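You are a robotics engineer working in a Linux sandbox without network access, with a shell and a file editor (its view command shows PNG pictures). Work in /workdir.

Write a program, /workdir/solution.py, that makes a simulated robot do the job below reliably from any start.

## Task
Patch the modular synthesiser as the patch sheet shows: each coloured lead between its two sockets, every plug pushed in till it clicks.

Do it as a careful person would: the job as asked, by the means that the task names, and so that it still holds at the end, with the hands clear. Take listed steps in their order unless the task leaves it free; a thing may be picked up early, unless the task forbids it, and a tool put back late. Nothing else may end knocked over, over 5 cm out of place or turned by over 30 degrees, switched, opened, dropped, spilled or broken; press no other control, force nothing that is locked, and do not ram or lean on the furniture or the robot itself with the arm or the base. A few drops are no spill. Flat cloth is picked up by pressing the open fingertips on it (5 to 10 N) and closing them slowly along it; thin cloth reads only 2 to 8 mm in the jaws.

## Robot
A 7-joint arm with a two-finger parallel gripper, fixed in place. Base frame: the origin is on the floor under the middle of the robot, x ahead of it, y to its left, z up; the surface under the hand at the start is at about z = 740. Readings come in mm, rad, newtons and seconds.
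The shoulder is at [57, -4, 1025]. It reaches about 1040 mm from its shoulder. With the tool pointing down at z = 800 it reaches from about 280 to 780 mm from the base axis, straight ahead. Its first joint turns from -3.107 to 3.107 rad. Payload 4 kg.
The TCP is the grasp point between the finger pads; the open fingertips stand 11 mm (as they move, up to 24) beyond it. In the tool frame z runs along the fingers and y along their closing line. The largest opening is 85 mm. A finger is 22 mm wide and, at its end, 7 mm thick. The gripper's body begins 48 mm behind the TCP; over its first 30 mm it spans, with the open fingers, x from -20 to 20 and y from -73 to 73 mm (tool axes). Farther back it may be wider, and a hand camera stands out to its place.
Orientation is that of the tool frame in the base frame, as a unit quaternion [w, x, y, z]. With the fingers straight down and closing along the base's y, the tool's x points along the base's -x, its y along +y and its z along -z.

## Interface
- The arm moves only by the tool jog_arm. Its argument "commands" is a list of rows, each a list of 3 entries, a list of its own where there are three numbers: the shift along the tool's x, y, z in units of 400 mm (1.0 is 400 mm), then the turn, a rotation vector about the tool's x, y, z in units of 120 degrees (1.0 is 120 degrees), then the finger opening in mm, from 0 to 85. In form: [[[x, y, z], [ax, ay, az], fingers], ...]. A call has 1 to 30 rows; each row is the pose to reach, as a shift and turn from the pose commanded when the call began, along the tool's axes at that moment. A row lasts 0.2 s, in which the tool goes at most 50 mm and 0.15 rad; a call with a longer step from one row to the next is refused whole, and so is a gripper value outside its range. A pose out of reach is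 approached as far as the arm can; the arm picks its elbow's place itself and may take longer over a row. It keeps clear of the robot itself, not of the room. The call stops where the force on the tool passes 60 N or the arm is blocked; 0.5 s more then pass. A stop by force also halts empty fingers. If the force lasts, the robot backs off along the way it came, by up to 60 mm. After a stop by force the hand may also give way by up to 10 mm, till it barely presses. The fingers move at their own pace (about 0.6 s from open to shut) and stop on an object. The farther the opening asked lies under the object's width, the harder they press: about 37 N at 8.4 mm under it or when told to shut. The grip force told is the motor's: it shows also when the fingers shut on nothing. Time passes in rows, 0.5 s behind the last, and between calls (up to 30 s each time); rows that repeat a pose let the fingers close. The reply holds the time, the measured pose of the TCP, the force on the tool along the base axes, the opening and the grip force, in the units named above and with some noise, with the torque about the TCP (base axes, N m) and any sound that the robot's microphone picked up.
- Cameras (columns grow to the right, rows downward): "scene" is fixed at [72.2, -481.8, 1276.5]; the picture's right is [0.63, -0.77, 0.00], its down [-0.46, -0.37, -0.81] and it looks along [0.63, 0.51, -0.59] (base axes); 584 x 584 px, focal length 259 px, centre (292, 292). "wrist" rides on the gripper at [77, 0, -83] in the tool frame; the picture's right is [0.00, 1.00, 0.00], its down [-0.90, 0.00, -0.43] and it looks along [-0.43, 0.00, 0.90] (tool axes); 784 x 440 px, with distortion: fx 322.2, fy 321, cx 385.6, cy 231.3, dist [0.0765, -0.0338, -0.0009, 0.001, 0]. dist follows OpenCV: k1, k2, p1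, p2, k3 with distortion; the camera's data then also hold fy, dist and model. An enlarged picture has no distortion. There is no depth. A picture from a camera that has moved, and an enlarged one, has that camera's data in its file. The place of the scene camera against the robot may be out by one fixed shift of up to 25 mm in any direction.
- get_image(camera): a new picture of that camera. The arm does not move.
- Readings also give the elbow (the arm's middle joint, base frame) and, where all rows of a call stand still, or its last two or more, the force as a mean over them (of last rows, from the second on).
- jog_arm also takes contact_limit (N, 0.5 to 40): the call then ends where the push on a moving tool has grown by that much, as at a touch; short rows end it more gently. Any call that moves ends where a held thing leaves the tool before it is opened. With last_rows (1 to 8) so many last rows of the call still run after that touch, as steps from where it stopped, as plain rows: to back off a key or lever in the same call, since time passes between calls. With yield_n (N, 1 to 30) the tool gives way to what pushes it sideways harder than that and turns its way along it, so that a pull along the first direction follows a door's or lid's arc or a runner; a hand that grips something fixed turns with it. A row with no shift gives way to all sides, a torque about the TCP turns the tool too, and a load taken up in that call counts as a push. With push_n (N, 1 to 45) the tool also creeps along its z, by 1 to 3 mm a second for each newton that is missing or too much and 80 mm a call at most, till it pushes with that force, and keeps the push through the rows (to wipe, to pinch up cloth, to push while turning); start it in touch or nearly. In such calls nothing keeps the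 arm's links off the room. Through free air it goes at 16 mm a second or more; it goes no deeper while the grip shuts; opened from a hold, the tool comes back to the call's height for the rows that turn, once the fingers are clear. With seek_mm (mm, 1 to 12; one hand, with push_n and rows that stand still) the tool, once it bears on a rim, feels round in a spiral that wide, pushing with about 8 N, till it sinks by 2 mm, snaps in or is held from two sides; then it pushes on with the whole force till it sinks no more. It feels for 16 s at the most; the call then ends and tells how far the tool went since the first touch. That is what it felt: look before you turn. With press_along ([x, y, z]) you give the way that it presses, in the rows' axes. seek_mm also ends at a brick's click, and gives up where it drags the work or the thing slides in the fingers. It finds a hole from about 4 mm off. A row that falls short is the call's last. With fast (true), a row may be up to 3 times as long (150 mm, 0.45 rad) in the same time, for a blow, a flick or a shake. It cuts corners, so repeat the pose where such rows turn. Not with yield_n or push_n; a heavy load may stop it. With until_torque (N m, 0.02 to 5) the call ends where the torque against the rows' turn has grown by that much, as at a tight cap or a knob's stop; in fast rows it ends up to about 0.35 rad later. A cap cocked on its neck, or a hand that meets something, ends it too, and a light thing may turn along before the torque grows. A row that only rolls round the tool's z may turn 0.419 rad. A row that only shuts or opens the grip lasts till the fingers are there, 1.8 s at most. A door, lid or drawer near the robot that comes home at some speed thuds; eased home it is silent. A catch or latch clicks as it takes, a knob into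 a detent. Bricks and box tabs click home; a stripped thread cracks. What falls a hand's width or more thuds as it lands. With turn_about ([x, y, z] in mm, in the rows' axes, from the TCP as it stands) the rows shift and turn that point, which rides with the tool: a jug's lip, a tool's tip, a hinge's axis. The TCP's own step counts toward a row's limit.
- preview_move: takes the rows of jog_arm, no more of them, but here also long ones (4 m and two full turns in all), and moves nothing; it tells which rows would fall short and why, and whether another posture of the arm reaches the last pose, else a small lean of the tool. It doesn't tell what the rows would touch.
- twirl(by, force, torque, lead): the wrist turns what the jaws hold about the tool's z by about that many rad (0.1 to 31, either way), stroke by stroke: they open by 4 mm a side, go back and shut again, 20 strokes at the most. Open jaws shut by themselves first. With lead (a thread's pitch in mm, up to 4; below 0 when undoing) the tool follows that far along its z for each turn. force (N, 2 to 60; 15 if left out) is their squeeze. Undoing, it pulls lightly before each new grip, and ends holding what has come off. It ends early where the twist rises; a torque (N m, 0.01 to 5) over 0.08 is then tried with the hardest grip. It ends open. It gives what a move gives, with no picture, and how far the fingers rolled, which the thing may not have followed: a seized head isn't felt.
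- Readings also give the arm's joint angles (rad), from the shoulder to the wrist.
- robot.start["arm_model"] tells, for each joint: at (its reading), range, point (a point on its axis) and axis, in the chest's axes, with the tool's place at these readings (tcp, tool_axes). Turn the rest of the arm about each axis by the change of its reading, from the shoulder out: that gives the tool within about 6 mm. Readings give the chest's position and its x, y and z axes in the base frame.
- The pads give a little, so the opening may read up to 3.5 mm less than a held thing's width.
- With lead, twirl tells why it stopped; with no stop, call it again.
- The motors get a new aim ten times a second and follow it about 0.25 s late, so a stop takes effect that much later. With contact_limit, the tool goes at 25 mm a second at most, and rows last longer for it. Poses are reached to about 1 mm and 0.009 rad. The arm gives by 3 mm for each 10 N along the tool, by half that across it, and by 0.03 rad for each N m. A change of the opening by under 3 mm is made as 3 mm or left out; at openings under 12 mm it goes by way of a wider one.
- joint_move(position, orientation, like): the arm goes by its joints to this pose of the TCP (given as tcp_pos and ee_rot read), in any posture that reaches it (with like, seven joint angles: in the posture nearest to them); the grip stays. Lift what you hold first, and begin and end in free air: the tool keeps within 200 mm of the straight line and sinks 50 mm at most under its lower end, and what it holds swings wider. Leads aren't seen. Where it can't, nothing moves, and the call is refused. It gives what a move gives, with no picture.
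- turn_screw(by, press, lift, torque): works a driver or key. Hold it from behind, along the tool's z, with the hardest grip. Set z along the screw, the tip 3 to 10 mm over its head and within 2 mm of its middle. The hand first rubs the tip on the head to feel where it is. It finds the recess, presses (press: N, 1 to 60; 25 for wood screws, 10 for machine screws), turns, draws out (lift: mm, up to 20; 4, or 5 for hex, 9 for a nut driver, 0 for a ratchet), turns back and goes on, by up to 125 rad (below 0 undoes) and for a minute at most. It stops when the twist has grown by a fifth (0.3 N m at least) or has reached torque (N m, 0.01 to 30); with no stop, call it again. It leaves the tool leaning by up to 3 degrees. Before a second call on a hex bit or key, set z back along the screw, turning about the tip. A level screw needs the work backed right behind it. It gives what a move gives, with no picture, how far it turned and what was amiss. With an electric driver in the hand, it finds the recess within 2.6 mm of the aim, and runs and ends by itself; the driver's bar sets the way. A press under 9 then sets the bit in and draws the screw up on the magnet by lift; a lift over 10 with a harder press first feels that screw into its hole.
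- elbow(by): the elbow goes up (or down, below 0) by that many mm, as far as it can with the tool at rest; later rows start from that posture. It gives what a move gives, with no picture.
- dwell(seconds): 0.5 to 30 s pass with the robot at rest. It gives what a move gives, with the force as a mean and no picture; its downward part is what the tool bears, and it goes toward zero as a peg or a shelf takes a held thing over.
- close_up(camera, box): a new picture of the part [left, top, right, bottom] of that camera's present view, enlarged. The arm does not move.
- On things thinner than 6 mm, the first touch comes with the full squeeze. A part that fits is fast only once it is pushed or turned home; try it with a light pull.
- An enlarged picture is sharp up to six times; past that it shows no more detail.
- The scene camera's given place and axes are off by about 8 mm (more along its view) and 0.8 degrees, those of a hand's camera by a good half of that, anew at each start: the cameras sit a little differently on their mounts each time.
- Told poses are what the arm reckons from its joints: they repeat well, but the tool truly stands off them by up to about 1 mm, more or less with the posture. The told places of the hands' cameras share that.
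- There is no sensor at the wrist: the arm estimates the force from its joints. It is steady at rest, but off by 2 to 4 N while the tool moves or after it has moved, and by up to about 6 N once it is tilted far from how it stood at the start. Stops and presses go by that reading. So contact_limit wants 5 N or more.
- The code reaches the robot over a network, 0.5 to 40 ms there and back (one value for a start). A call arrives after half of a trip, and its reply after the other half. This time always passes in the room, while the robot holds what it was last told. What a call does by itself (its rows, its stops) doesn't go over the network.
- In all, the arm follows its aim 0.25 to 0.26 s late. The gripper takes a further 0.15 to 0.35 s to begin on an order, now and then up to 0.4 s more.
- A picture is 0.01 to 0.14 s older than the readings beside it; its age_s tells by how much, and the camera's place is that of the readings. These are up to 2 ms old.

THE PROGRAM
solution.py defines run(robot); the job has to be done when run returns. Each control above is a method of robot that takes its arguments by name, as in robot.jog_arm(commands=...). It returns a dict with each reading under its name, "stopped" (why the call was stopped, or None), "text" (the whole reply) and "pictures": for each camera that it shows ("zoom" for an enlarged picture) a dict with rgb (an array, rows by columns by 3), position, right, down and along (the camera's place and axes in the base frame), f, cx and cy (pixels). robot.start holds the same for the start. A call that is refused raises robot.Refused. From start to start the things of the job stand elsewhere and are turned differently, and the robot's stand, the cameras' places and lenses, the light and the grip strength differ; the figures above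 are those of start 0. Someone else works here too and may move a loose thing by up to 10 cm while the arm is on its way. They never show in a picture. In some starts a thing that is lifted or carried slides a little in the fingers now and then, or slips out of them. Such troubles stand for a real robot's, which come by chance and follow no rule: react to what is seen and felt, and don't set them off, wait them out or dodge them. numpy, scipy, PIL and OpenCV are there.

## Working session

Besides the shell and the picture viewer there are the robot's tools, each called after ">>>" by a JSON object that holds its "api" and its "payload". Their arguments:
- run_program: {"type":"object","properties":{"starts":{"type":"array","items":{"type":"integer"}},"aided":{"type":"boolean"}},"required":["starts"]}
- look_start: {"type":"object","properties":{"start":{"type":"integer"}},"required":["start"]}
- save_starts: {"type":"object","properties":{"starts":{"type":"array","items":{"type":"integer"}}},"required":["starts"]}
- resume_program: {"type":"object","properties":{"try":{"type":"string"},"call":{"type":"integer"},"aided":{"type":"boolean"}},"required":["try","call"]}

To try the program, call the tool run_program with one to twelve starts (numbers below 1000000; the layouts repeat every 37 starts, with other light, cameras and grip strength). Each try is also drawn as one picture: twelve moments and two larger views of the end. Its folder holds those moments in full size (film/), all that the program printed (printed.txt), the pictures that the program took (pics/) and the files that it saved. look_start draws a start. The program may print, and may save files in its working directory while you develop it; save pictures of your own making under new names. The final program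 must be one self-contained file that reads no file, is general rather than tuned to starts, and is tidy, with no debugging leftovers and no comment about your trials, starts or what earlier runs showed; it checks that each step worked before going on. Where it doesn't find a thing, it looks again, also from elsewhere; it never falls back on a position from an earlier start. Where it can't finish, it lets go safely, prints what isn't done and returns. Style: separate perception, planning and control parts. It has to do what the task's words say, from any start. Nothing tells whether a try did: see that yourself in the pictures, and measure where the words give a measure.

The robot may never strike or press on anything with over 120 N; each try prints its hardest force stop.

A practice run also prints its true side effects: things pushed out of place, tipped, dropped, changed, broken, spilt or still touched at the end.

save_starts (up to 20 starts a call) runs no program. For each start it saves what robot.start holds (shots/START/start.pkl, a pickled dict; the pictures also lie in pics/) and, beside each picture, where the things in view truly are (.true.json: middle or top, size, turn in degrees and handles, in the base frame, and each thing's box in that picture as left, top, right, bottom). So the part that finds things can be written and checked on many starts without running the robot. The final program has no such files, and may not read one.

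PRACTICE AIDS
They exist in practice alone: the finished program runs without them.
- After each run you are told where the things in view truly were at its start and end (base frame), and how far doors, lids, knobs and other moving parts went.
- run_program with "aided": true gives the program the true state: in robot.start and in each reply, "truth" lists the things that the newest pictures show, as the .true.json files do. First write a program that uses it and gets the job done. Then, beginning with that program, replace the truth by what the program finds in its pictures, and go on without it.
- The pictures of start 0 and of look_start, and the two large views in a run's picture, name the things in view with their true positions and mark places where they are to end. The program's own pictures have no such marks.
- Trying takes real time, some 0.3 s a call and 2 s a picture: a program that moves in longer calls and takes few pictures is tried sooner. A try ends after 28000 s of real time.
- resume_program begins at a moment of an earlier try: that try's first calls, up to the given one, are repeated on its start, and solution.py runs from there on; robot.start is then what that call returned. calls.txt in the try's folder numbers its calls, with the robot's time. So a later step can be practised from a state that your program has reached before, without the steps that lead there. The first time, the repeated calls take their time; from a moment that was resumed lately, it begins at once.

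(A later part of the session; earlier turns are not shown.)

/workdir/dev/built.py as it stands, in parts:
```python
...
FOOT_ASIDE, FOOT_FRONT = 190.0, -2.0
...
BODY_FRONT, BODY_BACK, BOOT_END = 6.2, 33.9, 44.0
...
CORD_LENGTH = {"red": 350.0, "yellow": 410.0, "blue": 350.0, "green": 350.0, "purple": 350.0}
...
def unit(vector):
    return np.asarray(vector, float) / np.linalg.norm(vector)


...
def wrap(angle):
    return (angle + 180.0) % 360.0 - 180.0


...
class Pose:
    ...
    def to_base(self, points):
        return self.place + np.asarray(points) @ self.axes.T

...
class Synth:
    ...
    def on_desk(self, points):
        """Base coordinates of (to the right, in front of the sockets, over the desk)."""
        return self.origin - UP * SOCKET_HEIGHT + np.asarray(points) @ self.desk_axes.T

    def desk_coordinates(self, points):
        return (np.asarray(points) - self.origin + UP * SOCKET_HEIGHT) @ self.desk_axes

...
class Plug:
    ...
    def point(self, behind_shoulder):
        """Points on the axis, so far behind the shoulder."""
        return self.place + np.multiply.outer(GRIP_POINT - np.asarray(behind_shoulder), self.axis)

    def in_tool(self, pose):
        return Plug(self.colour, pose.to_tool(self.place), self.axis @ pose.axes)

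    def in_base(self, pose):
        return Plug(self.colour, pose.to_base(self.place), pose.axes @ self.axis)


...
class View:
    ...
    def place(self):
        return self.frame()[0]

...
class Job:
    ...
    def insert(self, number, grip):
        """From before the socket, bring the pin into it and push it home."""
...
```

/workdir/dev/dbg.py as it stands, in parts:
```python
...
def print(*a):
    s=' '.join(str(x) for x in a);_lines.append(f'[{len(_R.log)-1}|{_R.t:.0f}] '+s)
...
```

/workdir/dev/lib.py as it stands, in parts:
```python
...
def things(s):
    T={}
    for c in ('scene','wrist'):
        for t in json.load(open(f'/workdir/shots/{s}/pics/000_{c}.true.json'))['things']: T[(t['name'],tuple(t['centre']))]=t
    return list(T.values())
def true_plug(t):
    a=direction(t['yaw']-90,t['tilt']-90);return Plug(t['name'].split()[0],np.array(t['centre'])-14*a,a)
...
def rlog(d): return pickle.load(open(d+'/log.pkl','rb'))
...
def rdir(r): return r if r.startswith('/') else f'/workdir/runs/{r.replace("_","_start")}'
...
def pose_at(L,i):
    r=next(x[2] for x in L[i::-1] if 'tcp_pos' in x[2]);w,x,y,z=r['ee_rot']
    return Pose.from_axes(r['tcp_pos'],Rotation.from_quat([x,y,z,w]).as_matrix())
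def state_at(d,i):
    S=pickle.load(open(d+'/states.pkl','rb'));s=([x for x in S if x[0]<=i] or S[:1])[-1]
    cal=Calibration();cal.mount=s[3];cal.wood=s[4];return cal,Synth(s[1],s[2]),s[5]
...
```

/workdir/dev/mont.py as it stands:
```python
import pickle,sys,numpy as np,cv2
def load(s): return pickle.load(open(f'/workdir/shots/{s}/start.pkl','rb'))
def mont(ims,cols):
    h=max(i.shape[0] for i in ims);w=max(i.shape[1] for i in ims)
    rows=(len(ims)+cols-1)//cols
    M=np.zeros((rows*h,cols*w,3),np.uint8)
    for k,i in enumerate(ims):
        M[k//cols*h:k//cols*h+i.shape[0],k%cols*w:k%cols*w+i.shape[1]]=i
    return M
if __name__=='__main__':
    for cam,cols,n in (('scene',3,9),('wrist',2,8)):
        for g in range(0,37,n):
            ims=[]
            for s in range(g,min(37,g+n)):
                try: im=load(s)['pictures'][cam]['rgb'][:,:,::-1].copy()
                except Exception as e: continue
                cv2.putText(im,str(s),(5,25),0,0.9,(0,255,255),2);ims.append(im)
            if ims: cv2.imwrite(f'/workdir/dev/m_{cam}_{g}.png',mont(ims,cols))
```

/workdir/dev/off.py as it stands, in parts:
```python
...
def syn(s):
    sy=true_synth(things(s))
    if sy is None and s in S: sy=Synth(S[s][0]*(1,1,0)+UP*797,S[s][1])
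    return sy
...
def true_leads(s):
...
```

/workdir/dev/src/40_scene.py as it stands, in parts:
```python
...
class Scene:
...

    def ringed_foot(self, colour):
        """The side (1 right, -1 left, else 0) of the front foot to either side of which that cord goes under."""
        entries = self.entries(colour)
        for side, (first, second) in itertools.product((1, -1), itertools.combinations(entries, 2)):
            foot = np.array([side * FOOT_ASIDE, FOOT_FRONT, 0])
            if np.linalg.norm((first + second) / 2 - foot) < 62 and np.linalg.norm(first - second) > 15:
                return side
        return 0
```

```bash
cd /workdir/dev; cat ev.py; python - <<'E'
from lib import *
for r in ('009_1','009_13','009_2','009_24'):
    d=rdir(r);L=rlog(d)
    for i,(c,kw,rr) in enumerate(L):
        if kw.get('seek_mm') and L[i-1][0]=='jog_arm':
            # last picture before and after
            cal,sy,e=state_at(d,i)
            j=max(k for k in range(i) if L[k][0]=='close_up');k=min(k for k in range(i,len(L)) if L[k][0]=='close_up')
            def held(j):
                T=L[j][2].get('truth',[]);T=T['things'] if isinstance(T,dict) else T
                p=pose_at(L,j);P=[true_plug(t) for t in T if t['name'].endswith('plug')]
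                return min(P,key=lambda x:np.linalg.norm(x.place-p.place)).in_tool(p) if P else None
            g,h=held(j),held(k)
            if g is None or h is None: continue
            a=g.in_base(pose_at(L,i-1));b=h.in_base(pose_at(L,k))
            tip=(a.point(-30)-b.point(0))@sy.panel_axes
            print(r,i,'tip before vs seated shoulder',tip.round(1),'pitch',round(a.pitch,1),round(b.pitch,1),'az',round(wrap(a.azimuth-sy.azimuth),1),round(wrap(b.azimuth-sy.azimuth),1),'seated',((b.point(0)-sy.origin)@sy.panel_axes).round(1),'tool',g.place.round(1),h.place.round(1))
E
```

```text
from lib import *
# evaluate close fits against truth:  ev.py runs...
import re
for r in sys.argv[1:]:
    d=rdir(r);L=rlog(d);prev=None
    for line in open(d+'/trace.txt'):
        m=re.match(r'\[(\d+)\|\d+\] (.*)',line)
        if not m: continue
        i,x=int(m[1]),m[2]
        if x.startswith('make'): c=x.split()[1].split('@')[0];V=[]
        if not x.strip().startswith(('plug ','sight_grip')): continue
        v=view_at(d,i);p=pose_at(L,i);T=next(l[2]['truth'] for l in L[i::-1] if 'truth' in l[2])
        q=min((true_plug(t) for t in T if t['name']==c+' synthesiser plug'),key=lambda q:np.linalg.norm(q.place-p.to_base((0,0,30))))
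        if 'plug ' in x:
            V.append(v);f,sc=plug_on_desk(v,c,q.place+[2,-2,0]);f,ag=plug_close_up(V,f,state_at(d,i)[1].desk_z)
            print(r,i,c,'loose',(level_frame(q.azimuth).T@(f.place-q.place)).round(1),f'daz {wrap(f.azimuth-q.azimuth):.1f} dp {f.pitch-q.pitch:.1f} ag {ag:.2f} sc {sc:.2f}')
        else:
            g=q.in_tool(p);f,ag=fit_plug([v],q,p.axes,(6,1.5,4,10,1));f=f.in_tool(p);th=lambda g:math.degrees(math.atan2(g.axis[2],-g.axis[0]))
            print(r,i,c,'held ',(f.place-g.place).round(1),f'th {th(g):.1f} dth {th(f)-th(g):.1f} ag {ag:.2f} tip',(f.point(-30)-g.point(-30)).round(1))
009_1 39 tip before vs seated shoulder [-0.2  2.5 -1.2] pitch -29.6 -35.0 az -0.9 -5.5 seated [-90.6  -0.9   0.1] tool [ 3.2  0.4 20.2] [ 4.7  1.  19.3]
009_1 63 tip before vs seated shoulder [11.8  0.8  1.6] pitch -29.3 -35.0 az -25.8 -28.5 seated [-15.8  -1.9  -0.4] tool [ 2.5  4.9 19.5] [ 2.8  5.5 19.5]
009_1 95 tip before vs seated shoulder [-2.9  1.8  2.8] pitch -31.8 -35.0 az 3.0 5.5 seated [-162.8   -1.8   -0.7] tool [ 4.1 -0.1 20. ] [ 6.9 -1.5 19.1]
009_1 119 tip before vs seated shoulder [ 7.3  1.1 -9.2] pitch -31.0 -35.0 az -14.0 -9.5 seated [54.3 -1.  10.4] tool [ 2.6  2.8 20.4] [ 3.2  2.1 19.8]
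009_1 138 tip before vs seated shoulder [  2.8  -4.9 -22.7] pitch -37.9 -35.0 az -8.9 -9.5 seated [54.7 -1.5  9.3] tool [ 3.3  2.4 20.4] [-3.2  2.  20.2]
009_1 157 tip before vs seated shoulder [  3.5  -0.1 -30. ] pitch -34.7 -35.0 az -8.6 -10.4 seated [54.2 -1.8  8.2] tool [-2.7  1.9 20.3] [-1.6  2.6 19.3]
009_1 236 tip before vs seated shoulder [ 12.1 -26.6  42.8] pitch -33.7 -35.0 az -151.7 -150.5 seated [127.8  -6.7   8.4] tool [-17.1   5.6  16.5] [-13.9   5.9  12.4]
009_13 40 tip before vs seated shoulder [ 0.1  2.1 -0.1] pitch -28.2 -35.0 az 1.4 6.9 seated [-90.2   0.2  -1.9] tool [ 3.9 -0.3 19.5] [ 4.  -1.7 18.8]
009_13 64 tip before vs seated shoulder [10.6 -0.2  3.1] pitch -32.5 -34.0 az -24.2 -25.1 seated [-15.4  -0.4  -0.8] tool [ 2.7  4.3 19.5] [ 2.9  4.5 19.3]
009_13 120 tip before vs seated shoulder [-0.9  2.3  1.7] pitch -30.8 -34.0 az 1.0 4.8 seated [-161.9   -0.2   -1.2] tool [ 4.1 -0.1 19.5] [ 5.5 -1.7 19.6]
009_13 148 tip before vs seated shoulder [8.7 0.9 2.3] pitch -31.0 -35.0 az -19.5 -21.2 seated [56.3 -0.7 -1. ] tool [ 2.3  4.1 19.4] [ 3.3  4.  18.5]
009_13 184 tip before vs seated shoulder [ 0.3  1.6 -0.9] pitch -29.3 -34.0 az -0.8 -6.1 seated [162.2  -0.3  -1.3] tool [ 4.7  0.3 20. ] [ 5.1  1.6 19.7]
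009_13 225 tip before vs seated shoulder [-11.5  -0.    3.4] pitch -30.9 -36.0 az 28.4 30.9 seated [86.6 -0.4  0.4] tool [ 2.2 -6.2 19.6] [ 1.4 -5.3 19.4]
009_13 243 tip before vs seated shoulder [-19.1  -2.6 -17.1] pitch -31.8 -35.0 az 28.6 -21.2 seated [56.4  0.7 -0.7] tool [ 1.4 -5.3 19.4] [-8.1  2.4 20.5]
009_13 260 tip before vs seated shoulder [  9.3  -1.  -31.5] pitch -34.9 -36.0 az -20.1 -12.2 seated [55.4  0.5 -0.9] tool [-8.1  2.4 20.5] [-4.6  0.7 21.4]
009_13 279 tip before vs seated shoulder [  2.3  -3.2 -28.8] pitch -34.3 -36.0 az -6.2 -10.1 seated [55.2  0.4 -0.9] tool [-4.1 -0.  22.3] [-6.6  0.5 18.9]
009_2 39 tip before vs seated shoulder [-0.2  0.9  1.3] pitch -30.6 -35.0 az 1.6 6.4 seated [-91.3  -0.6  -0.7] tool [ 2.7 -0.7 20.4] [ 4.2 -1.2 19.7]
009_2 63 tip before vs seated shoulder [10.9 -1.7  4.9] pitch -32.7 -35.0 az -25.7 -28.6 seated [-15.8  -1.5  -0.3] tool [ 3.2  4.8 20.7] [ 3.6  5.5 19.9]
009_2 95 tip before vs seated shoulder [ 0.2  0.8 -0.5] pitch -30.4 -35.0 az 1.3 7.4 seated [160.5  -1.8  -0.1] tool [ 3.9 -0.4 21.1] [ 4.8 -1.2 20.8]
009_2 157 tip before vs seated shoulder [-11.5   0.3   3.9] pitch -32.9 -35.0 az 27.0 29.4 seated [86.2 -2.1  0.3] tool [ 2.1 -5.  20.5] [ 4.4 -5.5 20. ]
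009_2 237 tip before vs seated shoulder [-12.7  -1.6   6.7] pitch -34.6 -35.0 az 29.4 29.4 seated [50.6 -1.8 -0.4] tool [ 1.5 -5.5 21.8] [ 2.8 -5.7 21.4]
009_2 264 tip before vs seated shoulder [24.9 -7.8 14.5] pitch -30.4 -35.0 az -66.5 -63.6 seated [-157.4   -3.9    1.2] tool [-4.2 10.3 21.7] [-1.9 10.1 19.6]
009_2 295 tip before vs seated shoulder [-1.5  1.8  3.5] pitch -33.0 -35.0 az 4.3 6.3 seated [17.2 -2.  -1.5] tool [ 2.6 -1.4 20.6] [ 3.7 -1.8 21.1]
009_2 319 tip before vs seated shoulder [-12.4   0.2   3.9] pitch -32.2 -35.0 az 26.6 29.4 seated [122.9  -3.4   0.1] tool [ 1.5 -4.8 22.2] [ 3.4 -6.  21.6]
009_24 39 tip before vs seated shoulder [-0.9  1.7  1.7] pitch -32.5 -35.0 az 0.7 -0.5 seated [-196.4   -0.3   -1.4] tool [ 3.3  0.1 18.8] [ 6.7 -0.2 18.6]
009_24 63 tip before vs seated shoulder [10.5  0.7  5.2] pitch -33.0 -34.0 az -26.6 -28.5 seated [-49.4  -0.9  -0.5] tool [ 2.7  5.4 19.6] [ 2.9  4.9 19.9]
009_24 94 tip before vs seated shoulder [0.2 3.  1.8] pitch -30.9 -35.0 az 0.8 5.5 seated [90.5 -0.8 -0.8] tool [ 3.7 -0.1 19.6] [ 5.6 -1.3 19.9]
009_24 119 tip before vs seated shoulder [10.1  1.3  1.1] pitch -30.3 -35.0 az -22.4 -27.5 seated [166.1  -1.2  -0.3] tool [ 1.9  3.8 20. ] [ 1.9  4.9 19.5]
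009_24 173 tip before vs seated shoulder [-0.5  3.4  1. ] pitch -31.0 -35.0 az 2.4 6.5 seated [-17.4  -1.1  -0.6] tool [ 2.  -1.  19.8] [ 3.4 -1.9 20.2]
009_24 235 tip before vs seated shoulder [1.2 1.9 2.7] pitch -32.4 -35.0 az -0.5 -0.5 seated [126.9  -0.2  -1.5] tool [ 3.3 -0.7 19.5] [ 7.3  0.3 18.3]
009_24 259 tip before vs seated shoulder [10.7  1.   5.2] pitch -32.8 -34.0 az -25.6 -28.5 seated [21.7 -0.9 -0.5] tool [ 2.3  5.2 19. ] [ 2.6  5.7 19.5]
009_24 287 tip before vs seated shoulder [-1.2  0.9  2.7] pitch -32.6 -35.0 az 1.2 6.5 seated [55.1 -0.4 -1.2] tool [ 4.4  0.  20.3] [ 5.5 -1.9 20.3]
009_24 311 tip before vs seated shoulder [-12.6  -0.1   7.1] pitch -33.9 -35.0 az 30.0 30.5 seated [-163.7   -0.7   -1.1] tool [ 1.4 -5.8 20.4] [ 3.6 -5.8 20.1]
```

```bash
cd /workdir/dev; python ev.py 009_24 009_13 2>&1 | grep held | head -50; grep -E "sight_grip|socket" ../runs/009_start24/trace.txt | head -24
```

```text
009_24 30 red held  [-0.4  0.4 -0.4] th 17.9 dth 1.1 ag 0.89 tip [-0.1  0.6  0.5]
009_24 35 red held  [ 0.7  1.7 -1.5] th 15.5 dth 2.1 ag 0.93 tip [1.3 1.7 0.3]
009_24 37 red held  [ 1.3  1.1 -1. ] th 15.5 dth 1.9 ag 0.89 tip [1.7 1.2 0.6]
009_24 40 red held  [ 0.2  1.4 -1. ] th 8.5 dth 2.1 ag 0.93 tip [0.5 1.7 0.8]
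009_24 57 red held  [ 0.5  0.7 -1.5] th 17.8 dth 1.9 ag 0.89 tip [1.  0.6 0.1]
009_24 59 red held  [-0.6  0.3  1.5] th 19.4 dth -1.1 ag 0.36 tip [-0.9  0.5  0.7]
009_24 61 red held  [-1.6  0.3  1.1] th 19.7 dth 2.4 ag 0.39 tip [-1.   0.4  2.9]
009_24 64 red held  [-0.3  1.1 -0.2] th 16.2 dth 3.4 ag 0.39 tip [0.6 1.  2.4]
009_24 85 purple held  [-0.1  0.3 -1.3] th 17.9 dth 2.5 ag 0.93 tip [0.6 0.1 0.8]
009_24 90 purple held  [ 0.9  1.5 -2.6] th 17.6 dth 3.0 ag 0.96 tip [ 1.8  1.3 -0.1]
009_24 92 purple held  [ 0.9  1.2 -1.9] th 17.0 dth 3.2 ag 0.96 tip [1.8 1.3 0.8]
009_24 95 purple held  [ 1.2  2.3 -2.6] th 11.3 dth 3.6 ag 0.75 tip [1.9 0.9 0.6]
009_24 113 purple held  [ 1.3  1.  -2.8] th 17.7 dth 3.6 ag 0.82 tip [2.4 1.2 0.2]
009_24 115 purple held  [ 3.4  0.2 -1.4] th 19.6 dth -12.5 ag 0.43 tip [  0.9   0.4 -11.6]
009_24 117 purple held  [ 4.9  0.  -3.3] th 19.6 dth -9.3 ag 0.32 tip [  2.9  -0.  -10.8]
009_24 120 purple held  [ 0.4  0.3 -2.4] th 17.4 dth 7.6 ag 0.36 tip [2.7 0.2 3.4]
009_24 141 blue held  [ 2.8  1.2 -4. ] th -166.0 dth 0.7 ag 0.71 tip [ 2.6  1.4 -4.6]
009_24 164 blue held  [ 0.4  0.1 -1.4] th 17.9 dth 2.2 ag 0.93 tip [ 1.  -0.1  0.5]
009_24 169 blue held  [ 2.1  2.1 -3.9] th 16.8 dth 5.2 ag 0.82 tip [3.6 1.5 0.5]
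009_24 171 blue held  [ 0.7  2.2 -1. ] th 17.3 dth 2.1 ag 1.00 tip [1.2 1.4 0.7]
009_24 174 blue held  [ 0.7  3.  -2.1] th 12.6 dth 2.8 ag 0.68 tip [1.2 1.6 0.4]
009_24 224 green held  [-0.2  0.1 -1.4] th 18.0 dth 1.5 ag 0.96 tip [ 0.2  0.2 -0.1]
009_24 231 green held  [ 0.9  1.4 -0.6] th 15.9 dth 1.4 ag 0.93 tip [1.2 1.6 0.6]
009_24 233 green held  [ 0.8  1.8 -1.6] th 15.9 dth 2.2 ag 0.96 tip [1.4 1.9 0.3]
009_24 236 green held  [ 0.9  1.  -0.6] th 9.0 dth 2.3 ag 1.00 tip [1.2 1.3 1.4]
009_24 253 green held  [-0.7  0.7 -0.9] th 17.7 dth 1.5 ag 0.96 tip [-0.2  0.9  0.3]
009_24 255 green held  [-1.5  0.6  1.5] th 20.6 dth -0.4 ag 0.32 tip [-1.7  0.8  1.3]
009_24 257 green held  [-1.6  0.3  2.1] th 20.6 dth 1.4 ag 0.39 tip [-1.2  0.4  3.2]
009_24 260 green held  [-0.6  0.1  1. ] th 17.1 dth -1.4 ag 0.32 tip [-1.   0.2 -0. ]
009_24 277 yellow held  [-1.  -0.  -1.1] th 17.8 dth 1.8 ag 0.93 tip [-0.5 -0.1  0.4]
009_24 283 yellow held  [ 0.2  1.8 -0.9] th 17.0 dth 1.3 ag 0.96 tip [0.6 1.3 0.3]
009_24 285 yellow held  [ 0.4  1.2 -1.1] th 17.3 dth 1.5 ag 1.00 tip [0.8 1.  0.2]
009_24 288 yellow held  [0.  3.2 0.2] th 10.2 dth 1.0 ag 0.79 tip [0.1 1.7 1.1]
009_24 305 yellow held  [-0.3  1.  -0.8] th 17.5 dth 1.9 ag 0.89 tip [0.2 1.  0.8]
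009_24 307 yellow held  [-0.8  1.7  0. ] th 21.5 dth 2.7 ag 0.39 tip [0.1 1.7 2. ]
009_24 309 yellow held  [-0.7  1.8  0.7] th 21.8 dth 2.3 ag 0.43 tip [0.1 1.9 2.4]
009_24 312 yellow held  [-1.5  2.1  2.5] th 13.0 dth 3.7 ag 0.29 tip [-0.8  2.   5.4]
009_13 31 blue held  [-0.8  0.1 -0.4] th 18.2 dth -0.2 ag 0.93 tip [-0.8  0.2 -0.5]
009_13 36 blue held  [ 2.6  1.3 -4. ] th 16.6 dth 5.0 ag 0.82 tip [4.  0.8 0.1]
009_13 38 blue held  [ 2.4  0.9 -3.3] th 16.8 dth 4.4 ag 0.89 tip [3.7 0.5 0.5]
009_13 41 blue held  [ 3.9  2.1 -4.1] th 18.5 dth 3.7 ag 0.64 tip [ 5.   1.5 -1. ]
009_13 58 blue held  [ 0.3  0.1 -1. ] th 18.0 dth 0.9 ag 0.86 tip [ 0.5  0.4 -0.2]
009_13 60 blue held  [ 3.1  0.6 -4.4] th 20.6 dth 6.2 ag 0.32 tip [5.2 0.4 0.3]
009_13 62 blue held  [ 0.3  0.5 -2. ] th 20.7 dth 5.7 ag 0.36 tip [2.2 0.4 2.4]
009_13 65 blue held  [ 1.2  0.3 -2.6] th 18.1 dth 6.9 ag 0.36 tip [3.3 0.2 2.7]
009_13 86 green held  [-0.6 -0.8 -0.8] th 17.7 dth 1.6 ag 0.96 tip [-0.2 -0.7  0.5]
009_13 110 yellow held  [ 0.8  0.2 -1.8] th 17.9 dth 2.2 ag 0.86 tip [1.4 0.1 0.1]
009_13 116 yellow held  [ 1.2  0.5 -1.6] th 16.5 dth 2.7 ag 0.96 tip [2.  0.1 0.7]
009_13 118 yellow held  [ 0.7  0.4 -1.2] th 16.9 dth 1.7 ag 0.93 tip [1.2 0.  0.2]
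009_13 121 yellow held  [ 2.3  1.9 -3.3] th 12.5 dth 5.3 ag 0.86 tip [3.5 0.9 1.3]
[30|73]   sight_grip [ 3.4  0.4 19.1] th18.7
[35|102]   sight_grip [ 4.1  1.5 17.4] th17.7
[35|102]   socket [-0.3  0.9  0. ]
[37|103]   sight_grip [ 5.   1.3 17.1] th18.1
[37|103]   socket [ 0.1  0.3 -0. ]
[40|111]   sight_grip [ 7.6  1.2 16.6] th12.1
[57|138]   sight_grip [ 4.4  1.2 17.8] th20.6
[59|147]   sight_grip [ 4.9  1.3 17.7] th19.7
[59|147]   socket [-0.1  0.3 -0. ]
[61|148]   sight_grip [ 4.1  1.2 19. ] th18.6
[61|148]   socket [-0.1  0.3  0. ]
[64|155]   sight_grip [ 5.3  1.4 18.1] th16.4
[85|195]   sight_grip [ 3.5  0.5 18.4] th19.8
[90|223]   sight_grip [ 5.4  1.  16.9] th21.1
[90|223]   socket [-0.1  0.2 -0. ]
[92|224]   sight_grip [ 5.1  1.1 17.1] th20.9
[92|224]   socket [-0.3  0.3  0. ]
[95|232]   sight_grip [ 7.6  1.  16. ] th16.7
[113|273]   sight_grip [ 3.8  0.9 17.2] th21.5
[115|284]   sight_grip [ 4.1  1.1 17.4] th21.5
[115|284]   socket [-0.1 -0.2  0. ]
[117|285]   sight_grip [ 4.9  1.2 16.3] th22.5
[117|285]   socket [-0.2  0.1 -0. ]
[120|293]   sight_grip [ 5.   1.  16.4] th18.5
```

```bash
cd /workdir/dev; cat a.txt b.txt | cut -c1-230; python - <<'E'
from lib import *
# residual height after the descent to a grasp
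for r in ('009_1','009_13','009_2','009_24'):
    d=rdir(r);L=rlog(d);out=[]
    for i,(c,kw,rr) in enumerate(L):
        if c=='jog_arm' and kw.get('contact_limit')==8:
            p=pose_at(L,i-1);rows=kw['commands'];aim=p.to_base(np.array(rows[-1][0])*400)
            out.append(f"{pose_at(L,i).place[2]-aim[2]:.1f}/{rr['ft_force'][2]-L[i-1][2]['ft_force'][2]:.0f}{'S' if rr['stopped'] else ''}")
    print(r,*out)
E
```

```text
0 RING g(-171,114,154)t0>(41,134)/85 hop[np.float64(9.0)] b(-54,127,-109)t18>4R/-251 g(-171,114,154)t18>7Rd130/-154 y(-416,20,160)t0>(-377,51)/0 r(213,159,134)t0>(220,110)/0 p(351,80,-158)t18>9R/-202 [3s]
2 b(-49,162,-118)t18>6L/118 g(-303,168,-160)t18>7R/160 y(-381,131,166)t0>(-302,192)/0 r(304,73,-170)t18>5Ld130/170 p(431,4,-137)t18>9R/-223 [1s]
4 b(149,199,-104)t18>6L/104 g(-335,155,-168)t18>7L/168 y(-397,41,-176)t0>(-327,112)/0 r(280,151,166)t0>(315,116)/0 p(455,52,-138)t18>9R/-222 [3s]
6 b(29,122,-88)t18>6L/88 r(267,101,171)t18>5L/189 y(-425,13,142)t22>2R/218 p(425,-44,-146)t18>9R/-214 [1s]
8 b(71,177,-100)t18>4R/100 g(-244,157,-169)t18>7R/169 p(466,28,168)t18>9R/-168 y(-357,174,-146)t0>(-271,224)/0 r(318,66,-152)t18>5Ld130/152 [1s]
10 RING g(-219,119,-147)t0>(-255,264)/-47 hop[np.float64(0.0)] b(136,122,-89)t18>4R/89 g(-181,93,-147)t14>7Rd130/-213 p(466,116,144)t14>9R/-144 y(-431,75,179)t18>8L/181 r(309,32,-158)t0>(356,47)/0 [3s]
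12 RING r(158,138,159)t0>(125,284)/8 hop[] b(54,170,-83)t27>6L/83 r(201,154,159)t27>5Rd130/-159 y(-382,36,167)t0>(-294,158)/40 g(-332,-48,166)t14f>(-317,102)/0 p(358,220,154)t27>9R/-154 [2s]
14 RING r(184,112,-178)t14>(176,262)/-5 hop[np.float64(0.0)] b(35,115,-77)t18>6L/77 r(184,112,-178)t18>5Ld130/178 SKIP yellow g(-315,-56,153)t0>(-344,39)/0 p(428,-55,-147)t18>9R/-213 NONE yellow [2s]
16 RING g(-181,163,159)t0>(-118,305)/34 hop[] b(136,85,-66)t18>4R/66 g(-181,163,159)t18>7Rd65/201 y(-347,162,176)t0>(-247,170)/0 r(247,106,170)t18>5L/190 p(410,-68,-137)t18>9R/137 [2s]
18 RING r(243,103,-165)t0>(447,-78)/92 hop[np.float64(0.0)] b(92,97,-70)t14>4R/70 g(-246,133,155)t18>7Ld130/205 r(243,103,-165)t14>5Ld65/165 p(437,65,-162)t18>9R/-198 y(-424,86,-150)t18>2L/150 [3s]
20 p(486,-39,163)t18>11L/197 g(-153,188,177)t18>10Ld130/183 b(81,173,-45)t18>6L/45 y(-415,173,165)t18>8L/195 r(279,94,-180)t18>5L/180 [1s]
22 RING g(-212,89,170)t0>(-122,232)/26 hop[np.float64(0.0)] r(236,214,171)t18>1Rd130/-171 b(181,102,-78)t18>4R/-282 y(-394,30,-171)t18>2L/171 g(-212,89,170)t0>(-250,122)/0 p(465,214,151)t18>9R/-151 [2s]
24 b(89,149,-73)t14f>(98,100)/-40 r(310,56,-171)t18>1Rd130/-189 g(-314,-26,161)t0>(-346,12)/0 p(465,81,148)t18>9R/-148 y(-476,29,152)t18>2L/208 [3s]
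26 RING g(-219,203,176)t0>(-116,348)/16 hop[np.float64(16.0)] b(-8,83,-79)t22>4R/-281 g(-265,201,176)t27>7Ld130/184 y(-437,86,-174)t0>(-341,113)/0 r(246,98,143)t0>(210,133)/0 p(389,85,164)t0>(244,121)/0 [2s]
28 RING r(206,114,-147)t0>(227,262)/-25 hop[np.float64(0.0)] b(68,98,-101)t18>6Ld130/101 g(-239,118,147)t18>7Ld130/213 y(-422,6,-173)t14>8L/173 r(206,114,-147)t18>5Ld130/147 p(462,53,176)t18>9R/-176 [2s]
30 RING g(-157,169,-172)t0>(-394,250)/-47 hop[np.float64(0.0)] b(168,150,-67)t0>(159,100)/0 g(-111,163,-172)t18>7Rd130/172 y(-418,167,176)t18>8L/184 r(280,56,-164)t0>(204,120)/0 p(365,138,-168)t18>9R/-192 [2s]
32 b(24,147,-72)t18>6L/72 g(-306,40,-177)t14>7R/177 p(427,70,156)t18>9R/-156 y(-395,94,159)t18>2R/201 r(304,-67,-179)t22>5L/179 [1s]
1 RING b(-21,135,-115)t0>(95,229)/-14 hop[np.float64(9.0)] b(-2,94,-115)t18>4Rd130/115 g(-188,100,-163)t14>7Rd130/163 y(-425,117,152)t14>2R/208 r(220,109,148)t18>5Ld130/212 p(431,-71,167)t0>(363,2)/0 [2s]
3 RING g(-198,139,165)t0>(-207,288)/12 hop[np.float64(9.0)] b(54,163,-135)t22>4R/-225 g(-242,126,165)t22>7Ld130/195 y(-414,38,146)t22>8L/214 r(202,159,142)t0>(243,130)/0 p(376,122,139)t0>(253,208)/0 [3s]
5 RING r(239,132,-144)t0>(465,98)/9 hop[np.float64(0.0)] b(89,190,-90)t18>6L/90 r(202,159,-144)t18>5Ld130/144 y(-374,84,160)t18>2R/200 g(-327,29,-178)t14>7R/178 p(423,133,-161)t18>9R/-199 [1s]
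7 RING r(124,142,-179)t0>(62,279)/-25 hop[np.float64(9.0)] b(-12,169,-74)t18>6L/74 r(124,142,-179)t18>5Ld130/179 y(-388,-28,147)t14f>(-239,134)/0 g(-309,81,177)t0>(-275,118)/0 p(383,7,157)t0>(353,103)/0 [3s]
9 b(96,135,-94)t18>6L/94 g(-313,8,-173)t14>7L/173 p(424,-11,-143)t18>9R/-217 y(-424,78,168)t18>8L/192 r(308,-49,-167)t0>(338,47)/0 [1s]
11 RING g(-168,118,-172)t0>(-141,266)/2 hop[np.float64(16.0)] b(31,190,-108)t18>4R/108 g(-123,112,-172)t18>7Rd130/172 p(479,127,-172)t18>9R/-188 y(-380,180,161)t18>2R/199 r(333,81,153)t18>5L/207 [2s]
13 RING g(-232,146,174)t0>(-441,169)/-30 hop[np.float64(0.0)] b(134,114,-105)t18>4R/105 g(-232,146,174)t0>(-263,107)/0 r(272,59,-165)t0>(321,52)/0 p(457,-17,-169)t18>9R/-191 y(-422,109,167)t18>2L/193 [4s]
15 RING g(-220,133,162)t0>(-203,287)/10 hop[np.float64(0.0)] b(-50,98,-49)t18>4R/49 g(-220,133,162)t18>7Rd130/198 p(407,8,-143)t18>9R/-217 y(-454,131,176)t18>8L/184 r(272,10,167)t-50>(306,-27)/0 [2s]
17 RING r(247,214,178)t0>(453,263)/47 hop[np.float64(16.0)] b(-3,166,-122)t18>4R/-238 r(201,213,178)t18>5Ld130/-178 y(-459,5,173)t14>2L/187 g(-349,-74,173)t0>(-328,24)/0 p(373,154,148)t14>9R/-148 [2s]
19 RING g(-197,99,-175)t0>(-432,67)/-79 hop[np.float64(9.0)] b(86,131,-113)t18>4R/113 g(-197,99,-175)t0>(-247,98)/0 y(-396,160,-173)t18>8L/173 r(286,78,-166)t18>5Ld130/166 p(412,37,155)t14>9R/-155 [2s]
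21 RING b(-40,65,-104)t0>(97,126)/-10 hop[np.float64(0.0)] b(-51,111,-104)t18>6Ld130/104 y(-493,143,-154)t18>8L/154 g(-333,183,166)t0>(-336,133)/0 r(266,163,152)t0>(263,113)/0 p(410,49,-179)t18>9R/-181 [4s]
23 RING g(-208,169,-169)t0>(-223,318)/-17 hop[np.float64(9.0)] b(0,120,-106)t18>4R/106 g(-208,169,-169)t18>7Ld130/169 y(-423,121,146)t18>8L/214 r(274,198,161)t0>(312,166)/0 p(418,60,149)t0>(302,154)/0 [3s]
25 RING g(-272,112,-179)t0>(-471,69)/-77 hop[np.float64(0.0)] b(10,133,-106)t18>6L/106 g(-272,112,-179)t18>7Ld130/179 p(463,81,165)t18>9R/-165 r(261,45,173)t0>(300,77)/0 y(-420,-1,159)t18>2L/201 [2s]
27 RING g(-255,109,138)t14>(-239,272)/32 hop[np.float64(0.0)] b(39,160,-142)t18>4Rd130/-218 g(-288,77,138)t0>(-338,76)/0 y(-446,34,166)t18>8L/194 r(143,181,132)t0>(167,225)/0 p(407,179,155)t14>9R/-155 [4s]
29 RING g(-254,78,143)t0>(-425,91)/-31 hop[np.float64(0.0)] b(79,157,-94)t18>4R/-266 y(-446,38,-176)t18>2L/176 g(-217,106,143)t18>7Rd130/-143 r(193,254,-174)t0>(204,206)/0 p(401,224,-177)t18>9R/-183 [3s]
31 RING g(-134,163,-153)t0>(112,116)/42 hop[np.float64(0.0)] b(8,143,-83)t18>4R/83 g(-134,163,-153)t18>7Rd130/153 y(-440,213,-152)t18>8L/152 r(191,108,178)t14>5Ld130/182 p(449,48,159)t18>9R/-159 [1s]
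33 RING g(-316,122,165)t0>(-487,134)/-50 hop[np.float64(0.0)] b(138,144,-82)t27>4R/-278 g(-316,122,165)t18>7Ld130/195 y(-371,25,176)t18>8L/184 r(350,54,-161)t18>5L/161 p(478,51,-147)t18>9R/-213 [2s]
35 RING r(269,74,168)t0>(442,61)/88 hop[np.float64(0.0)] b(43,84,-75)t18>4R/75 g(-268,143,-169)t18>7Ld130/169 r(269,74,168)t0>(309,44)/0 p(489,-7,-163)t18>9R/-197 y(-440,73,-176)t18>2L/176 [3s]
009_1 -0.2/-1 -0.8/0 0.4/1 -0.2/1 0.2/-1 0.1/-0 0.0/1 26.6/-4S 2.2/5 -0.8/1
009_13 0.4/1 0.1/1 0.2/2 3.8/1S 0.1/-0 -0.1/0 0.7/-1 0.6/2 -0.1/1 0.9/2 1.1/0 0.2/1 0.6/-1 2.5/4 0.3/0 0.1/-1
009_2 -0.4/1 0.2/-1 -0.9/1 -0.2/-1 0.4/1 0.5/-0 -0.1/2 0.1/1 -0.4/1 0.0/0 1.7/3 -0.2/2 0.1/1 0.1/-0 -0.7/0
009_24 -0.2/2 0.1/-1 -0.1/-0 -1.0/1 0.0/-1 -0.3/1 2.0/2 9.4/2S 3.4/3S -0.2/-0 0.3/1 -0.0/-1 1.6/4
```

```bash
cd /workdir/dev; python - <<'E'
import re
def sub(f,a,b):
    s=open(f).read();assert s.count(a)==1,(f,a,s.count(a));open(f,'w').write(s.replace(a,b))
s=open('src/40_scene.py').read()
i=s.index('    def ringed_foot')
s=s[:i]+'''    def ringed_foot(self, colour, leeway):
        """The side (1 right, -1 left, else 0) of the front foot round which that cord may lie.

        Its two strands then run to either side of the foot, and it is long enough to get behind it.
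        """
        plugs = self.loose[colour]
        if len(plugs) < 2:
            return 0
        boots = self.synth.desk_coordinates([plug.point(BOOT_END) for plug in plugs]) * (1, 1, 0)
        for side, entries in itertools.product((1, -1), itertools.permutations(self.entries(colour), 2)):
            foot = np.array([side * FOOT_ASIDE, FOOT_FRONT, 0])
            length = sum(math.dist(boot, entry) + math.dist(entry, foot) for boot, entry in zip(boots, entries))
            asides = [np.cross(unit(entry - boot), foot - boot)[2] for boot, entry in zip(boots, entries)]
            crossed = np.cross(entries[1] - entries[0], foot - entries[0])[2] * np.cross(boots[1] - boots[0], foot - boots[0])[2] < 0
            if length < CORD_LENGTH[colour] - 20 + leeway and min(asides) < leeway and max(asides) > -leeway:
                return side
        return 0

    def slack(self, colour, side):
        """How much longer a cord is than the straight way from its plugs round that foot."""
        foot = self.synth.on_desk((side * FOOT_ASIDE, FOOT_FRONT, 0))
        return CORD_LENGTH[colour] - 20 - sum(math.dist(plug.point(BOOT_END), foot) for plug in self.loose[colour])


'''
open('src/40_scene.py','w').write(s)
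E
python - <<'E'
import sys;sys.path.insert(0,'/workdir/dev')
import os;os.chdir('/workdir/dev')
from off import *
for s in range(37):
    sy=syn(s)
    if sy is None: continue
    out=[]
    for c,P in true_leads(s).items():
        if len(P)<2: continue
        B=sy.desk_coordinates([p.point(BOOT_END) for p in P])*(1,1,0);A=[-(p.axis@sy.desk_axes)*(1,1,0) for p in P]
        for side in (1,-1):
            foot=np.array([side*190,-2,0]);al=[(foot-b)@a for a,b in zip(A,B)];asd=[np.cross(a,foot-b)[2] for a,b in zip(A,B)]
            if max(al)<CORD_LENGTH[c]/2+10 and min(al)>0 and min(asd)<15 and max(asd)>-15: out.append(f'{c} side{side} along{np.round(al)} aside{np.round(asd)}')
    if out: print(s,*out)
T=things(13)
for t in T:
    if 'green' in t['name']: print(t)
E
```

```text
3 green side-1 along[114. 115.] aside[ 17. -29.]
11 green side-1 along[99. 99.] aside[ -5. -50.]
13 green side-1 along[128. 128.] aside[ 26. -20.]
14 red side1 along[91. 90.] aside[ 10. -36.]
15 green side-1 along[116. 115.] aside[ 32. -13.]
18 red side1 along[92. 92.] aside[ 22. -24.] green side-1 along[123. 124.] aside[ -6. -52.]
19 green side-1 along[77. 77.] aside[ 16. -30.]
22 green side-1 along[70. 70.] aside[53.  6.]
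23 green side-1 along[142. 142.] aside[50.  4.]
26 green side-1 along[184. 184.] aside[60. 14.]
27 green side-1 along[102. 103.] aside[ 20. -26.]
28 red side1 along[83. 83.] aside[49.  3.]
29 green side-1 along[79. 80.] aside[  2. -44.]
30 green side-1 along[151. 151.] aside[ -9. -55.]
31 red side1 along[87. 88.] aside[ -5. -51.]
{'name': 'green synthesiser lead', 'centre': [455.0, 157.0, 743.0], 'corners': [[369.0, 156.0, 747.0], [512.0, 118.0, 742.0], [521.0, 156.0, 742.0], [381.0, 201.0, 747.0]], 'top_z': 748.0, 'box': [751, 116, 802, 183]}
{'name': 'green synthesiser plug', 'centre': [347.0, 210.0, 747.0], 'size': [15.0, 15.0, 74.0], 'yaw': -105.0, 'tilt': 90, 'foot_top_z': [740.0, 755.0]}
{'name': 'green synthesiser plug', 'centre': [335.0, 165.0, 747.0], 'size': [15.0, 15.0, 74.0], 'yaw': -105.0, 'tilt': 90, 'foot_top_z': [740.0, 755.0]}
```

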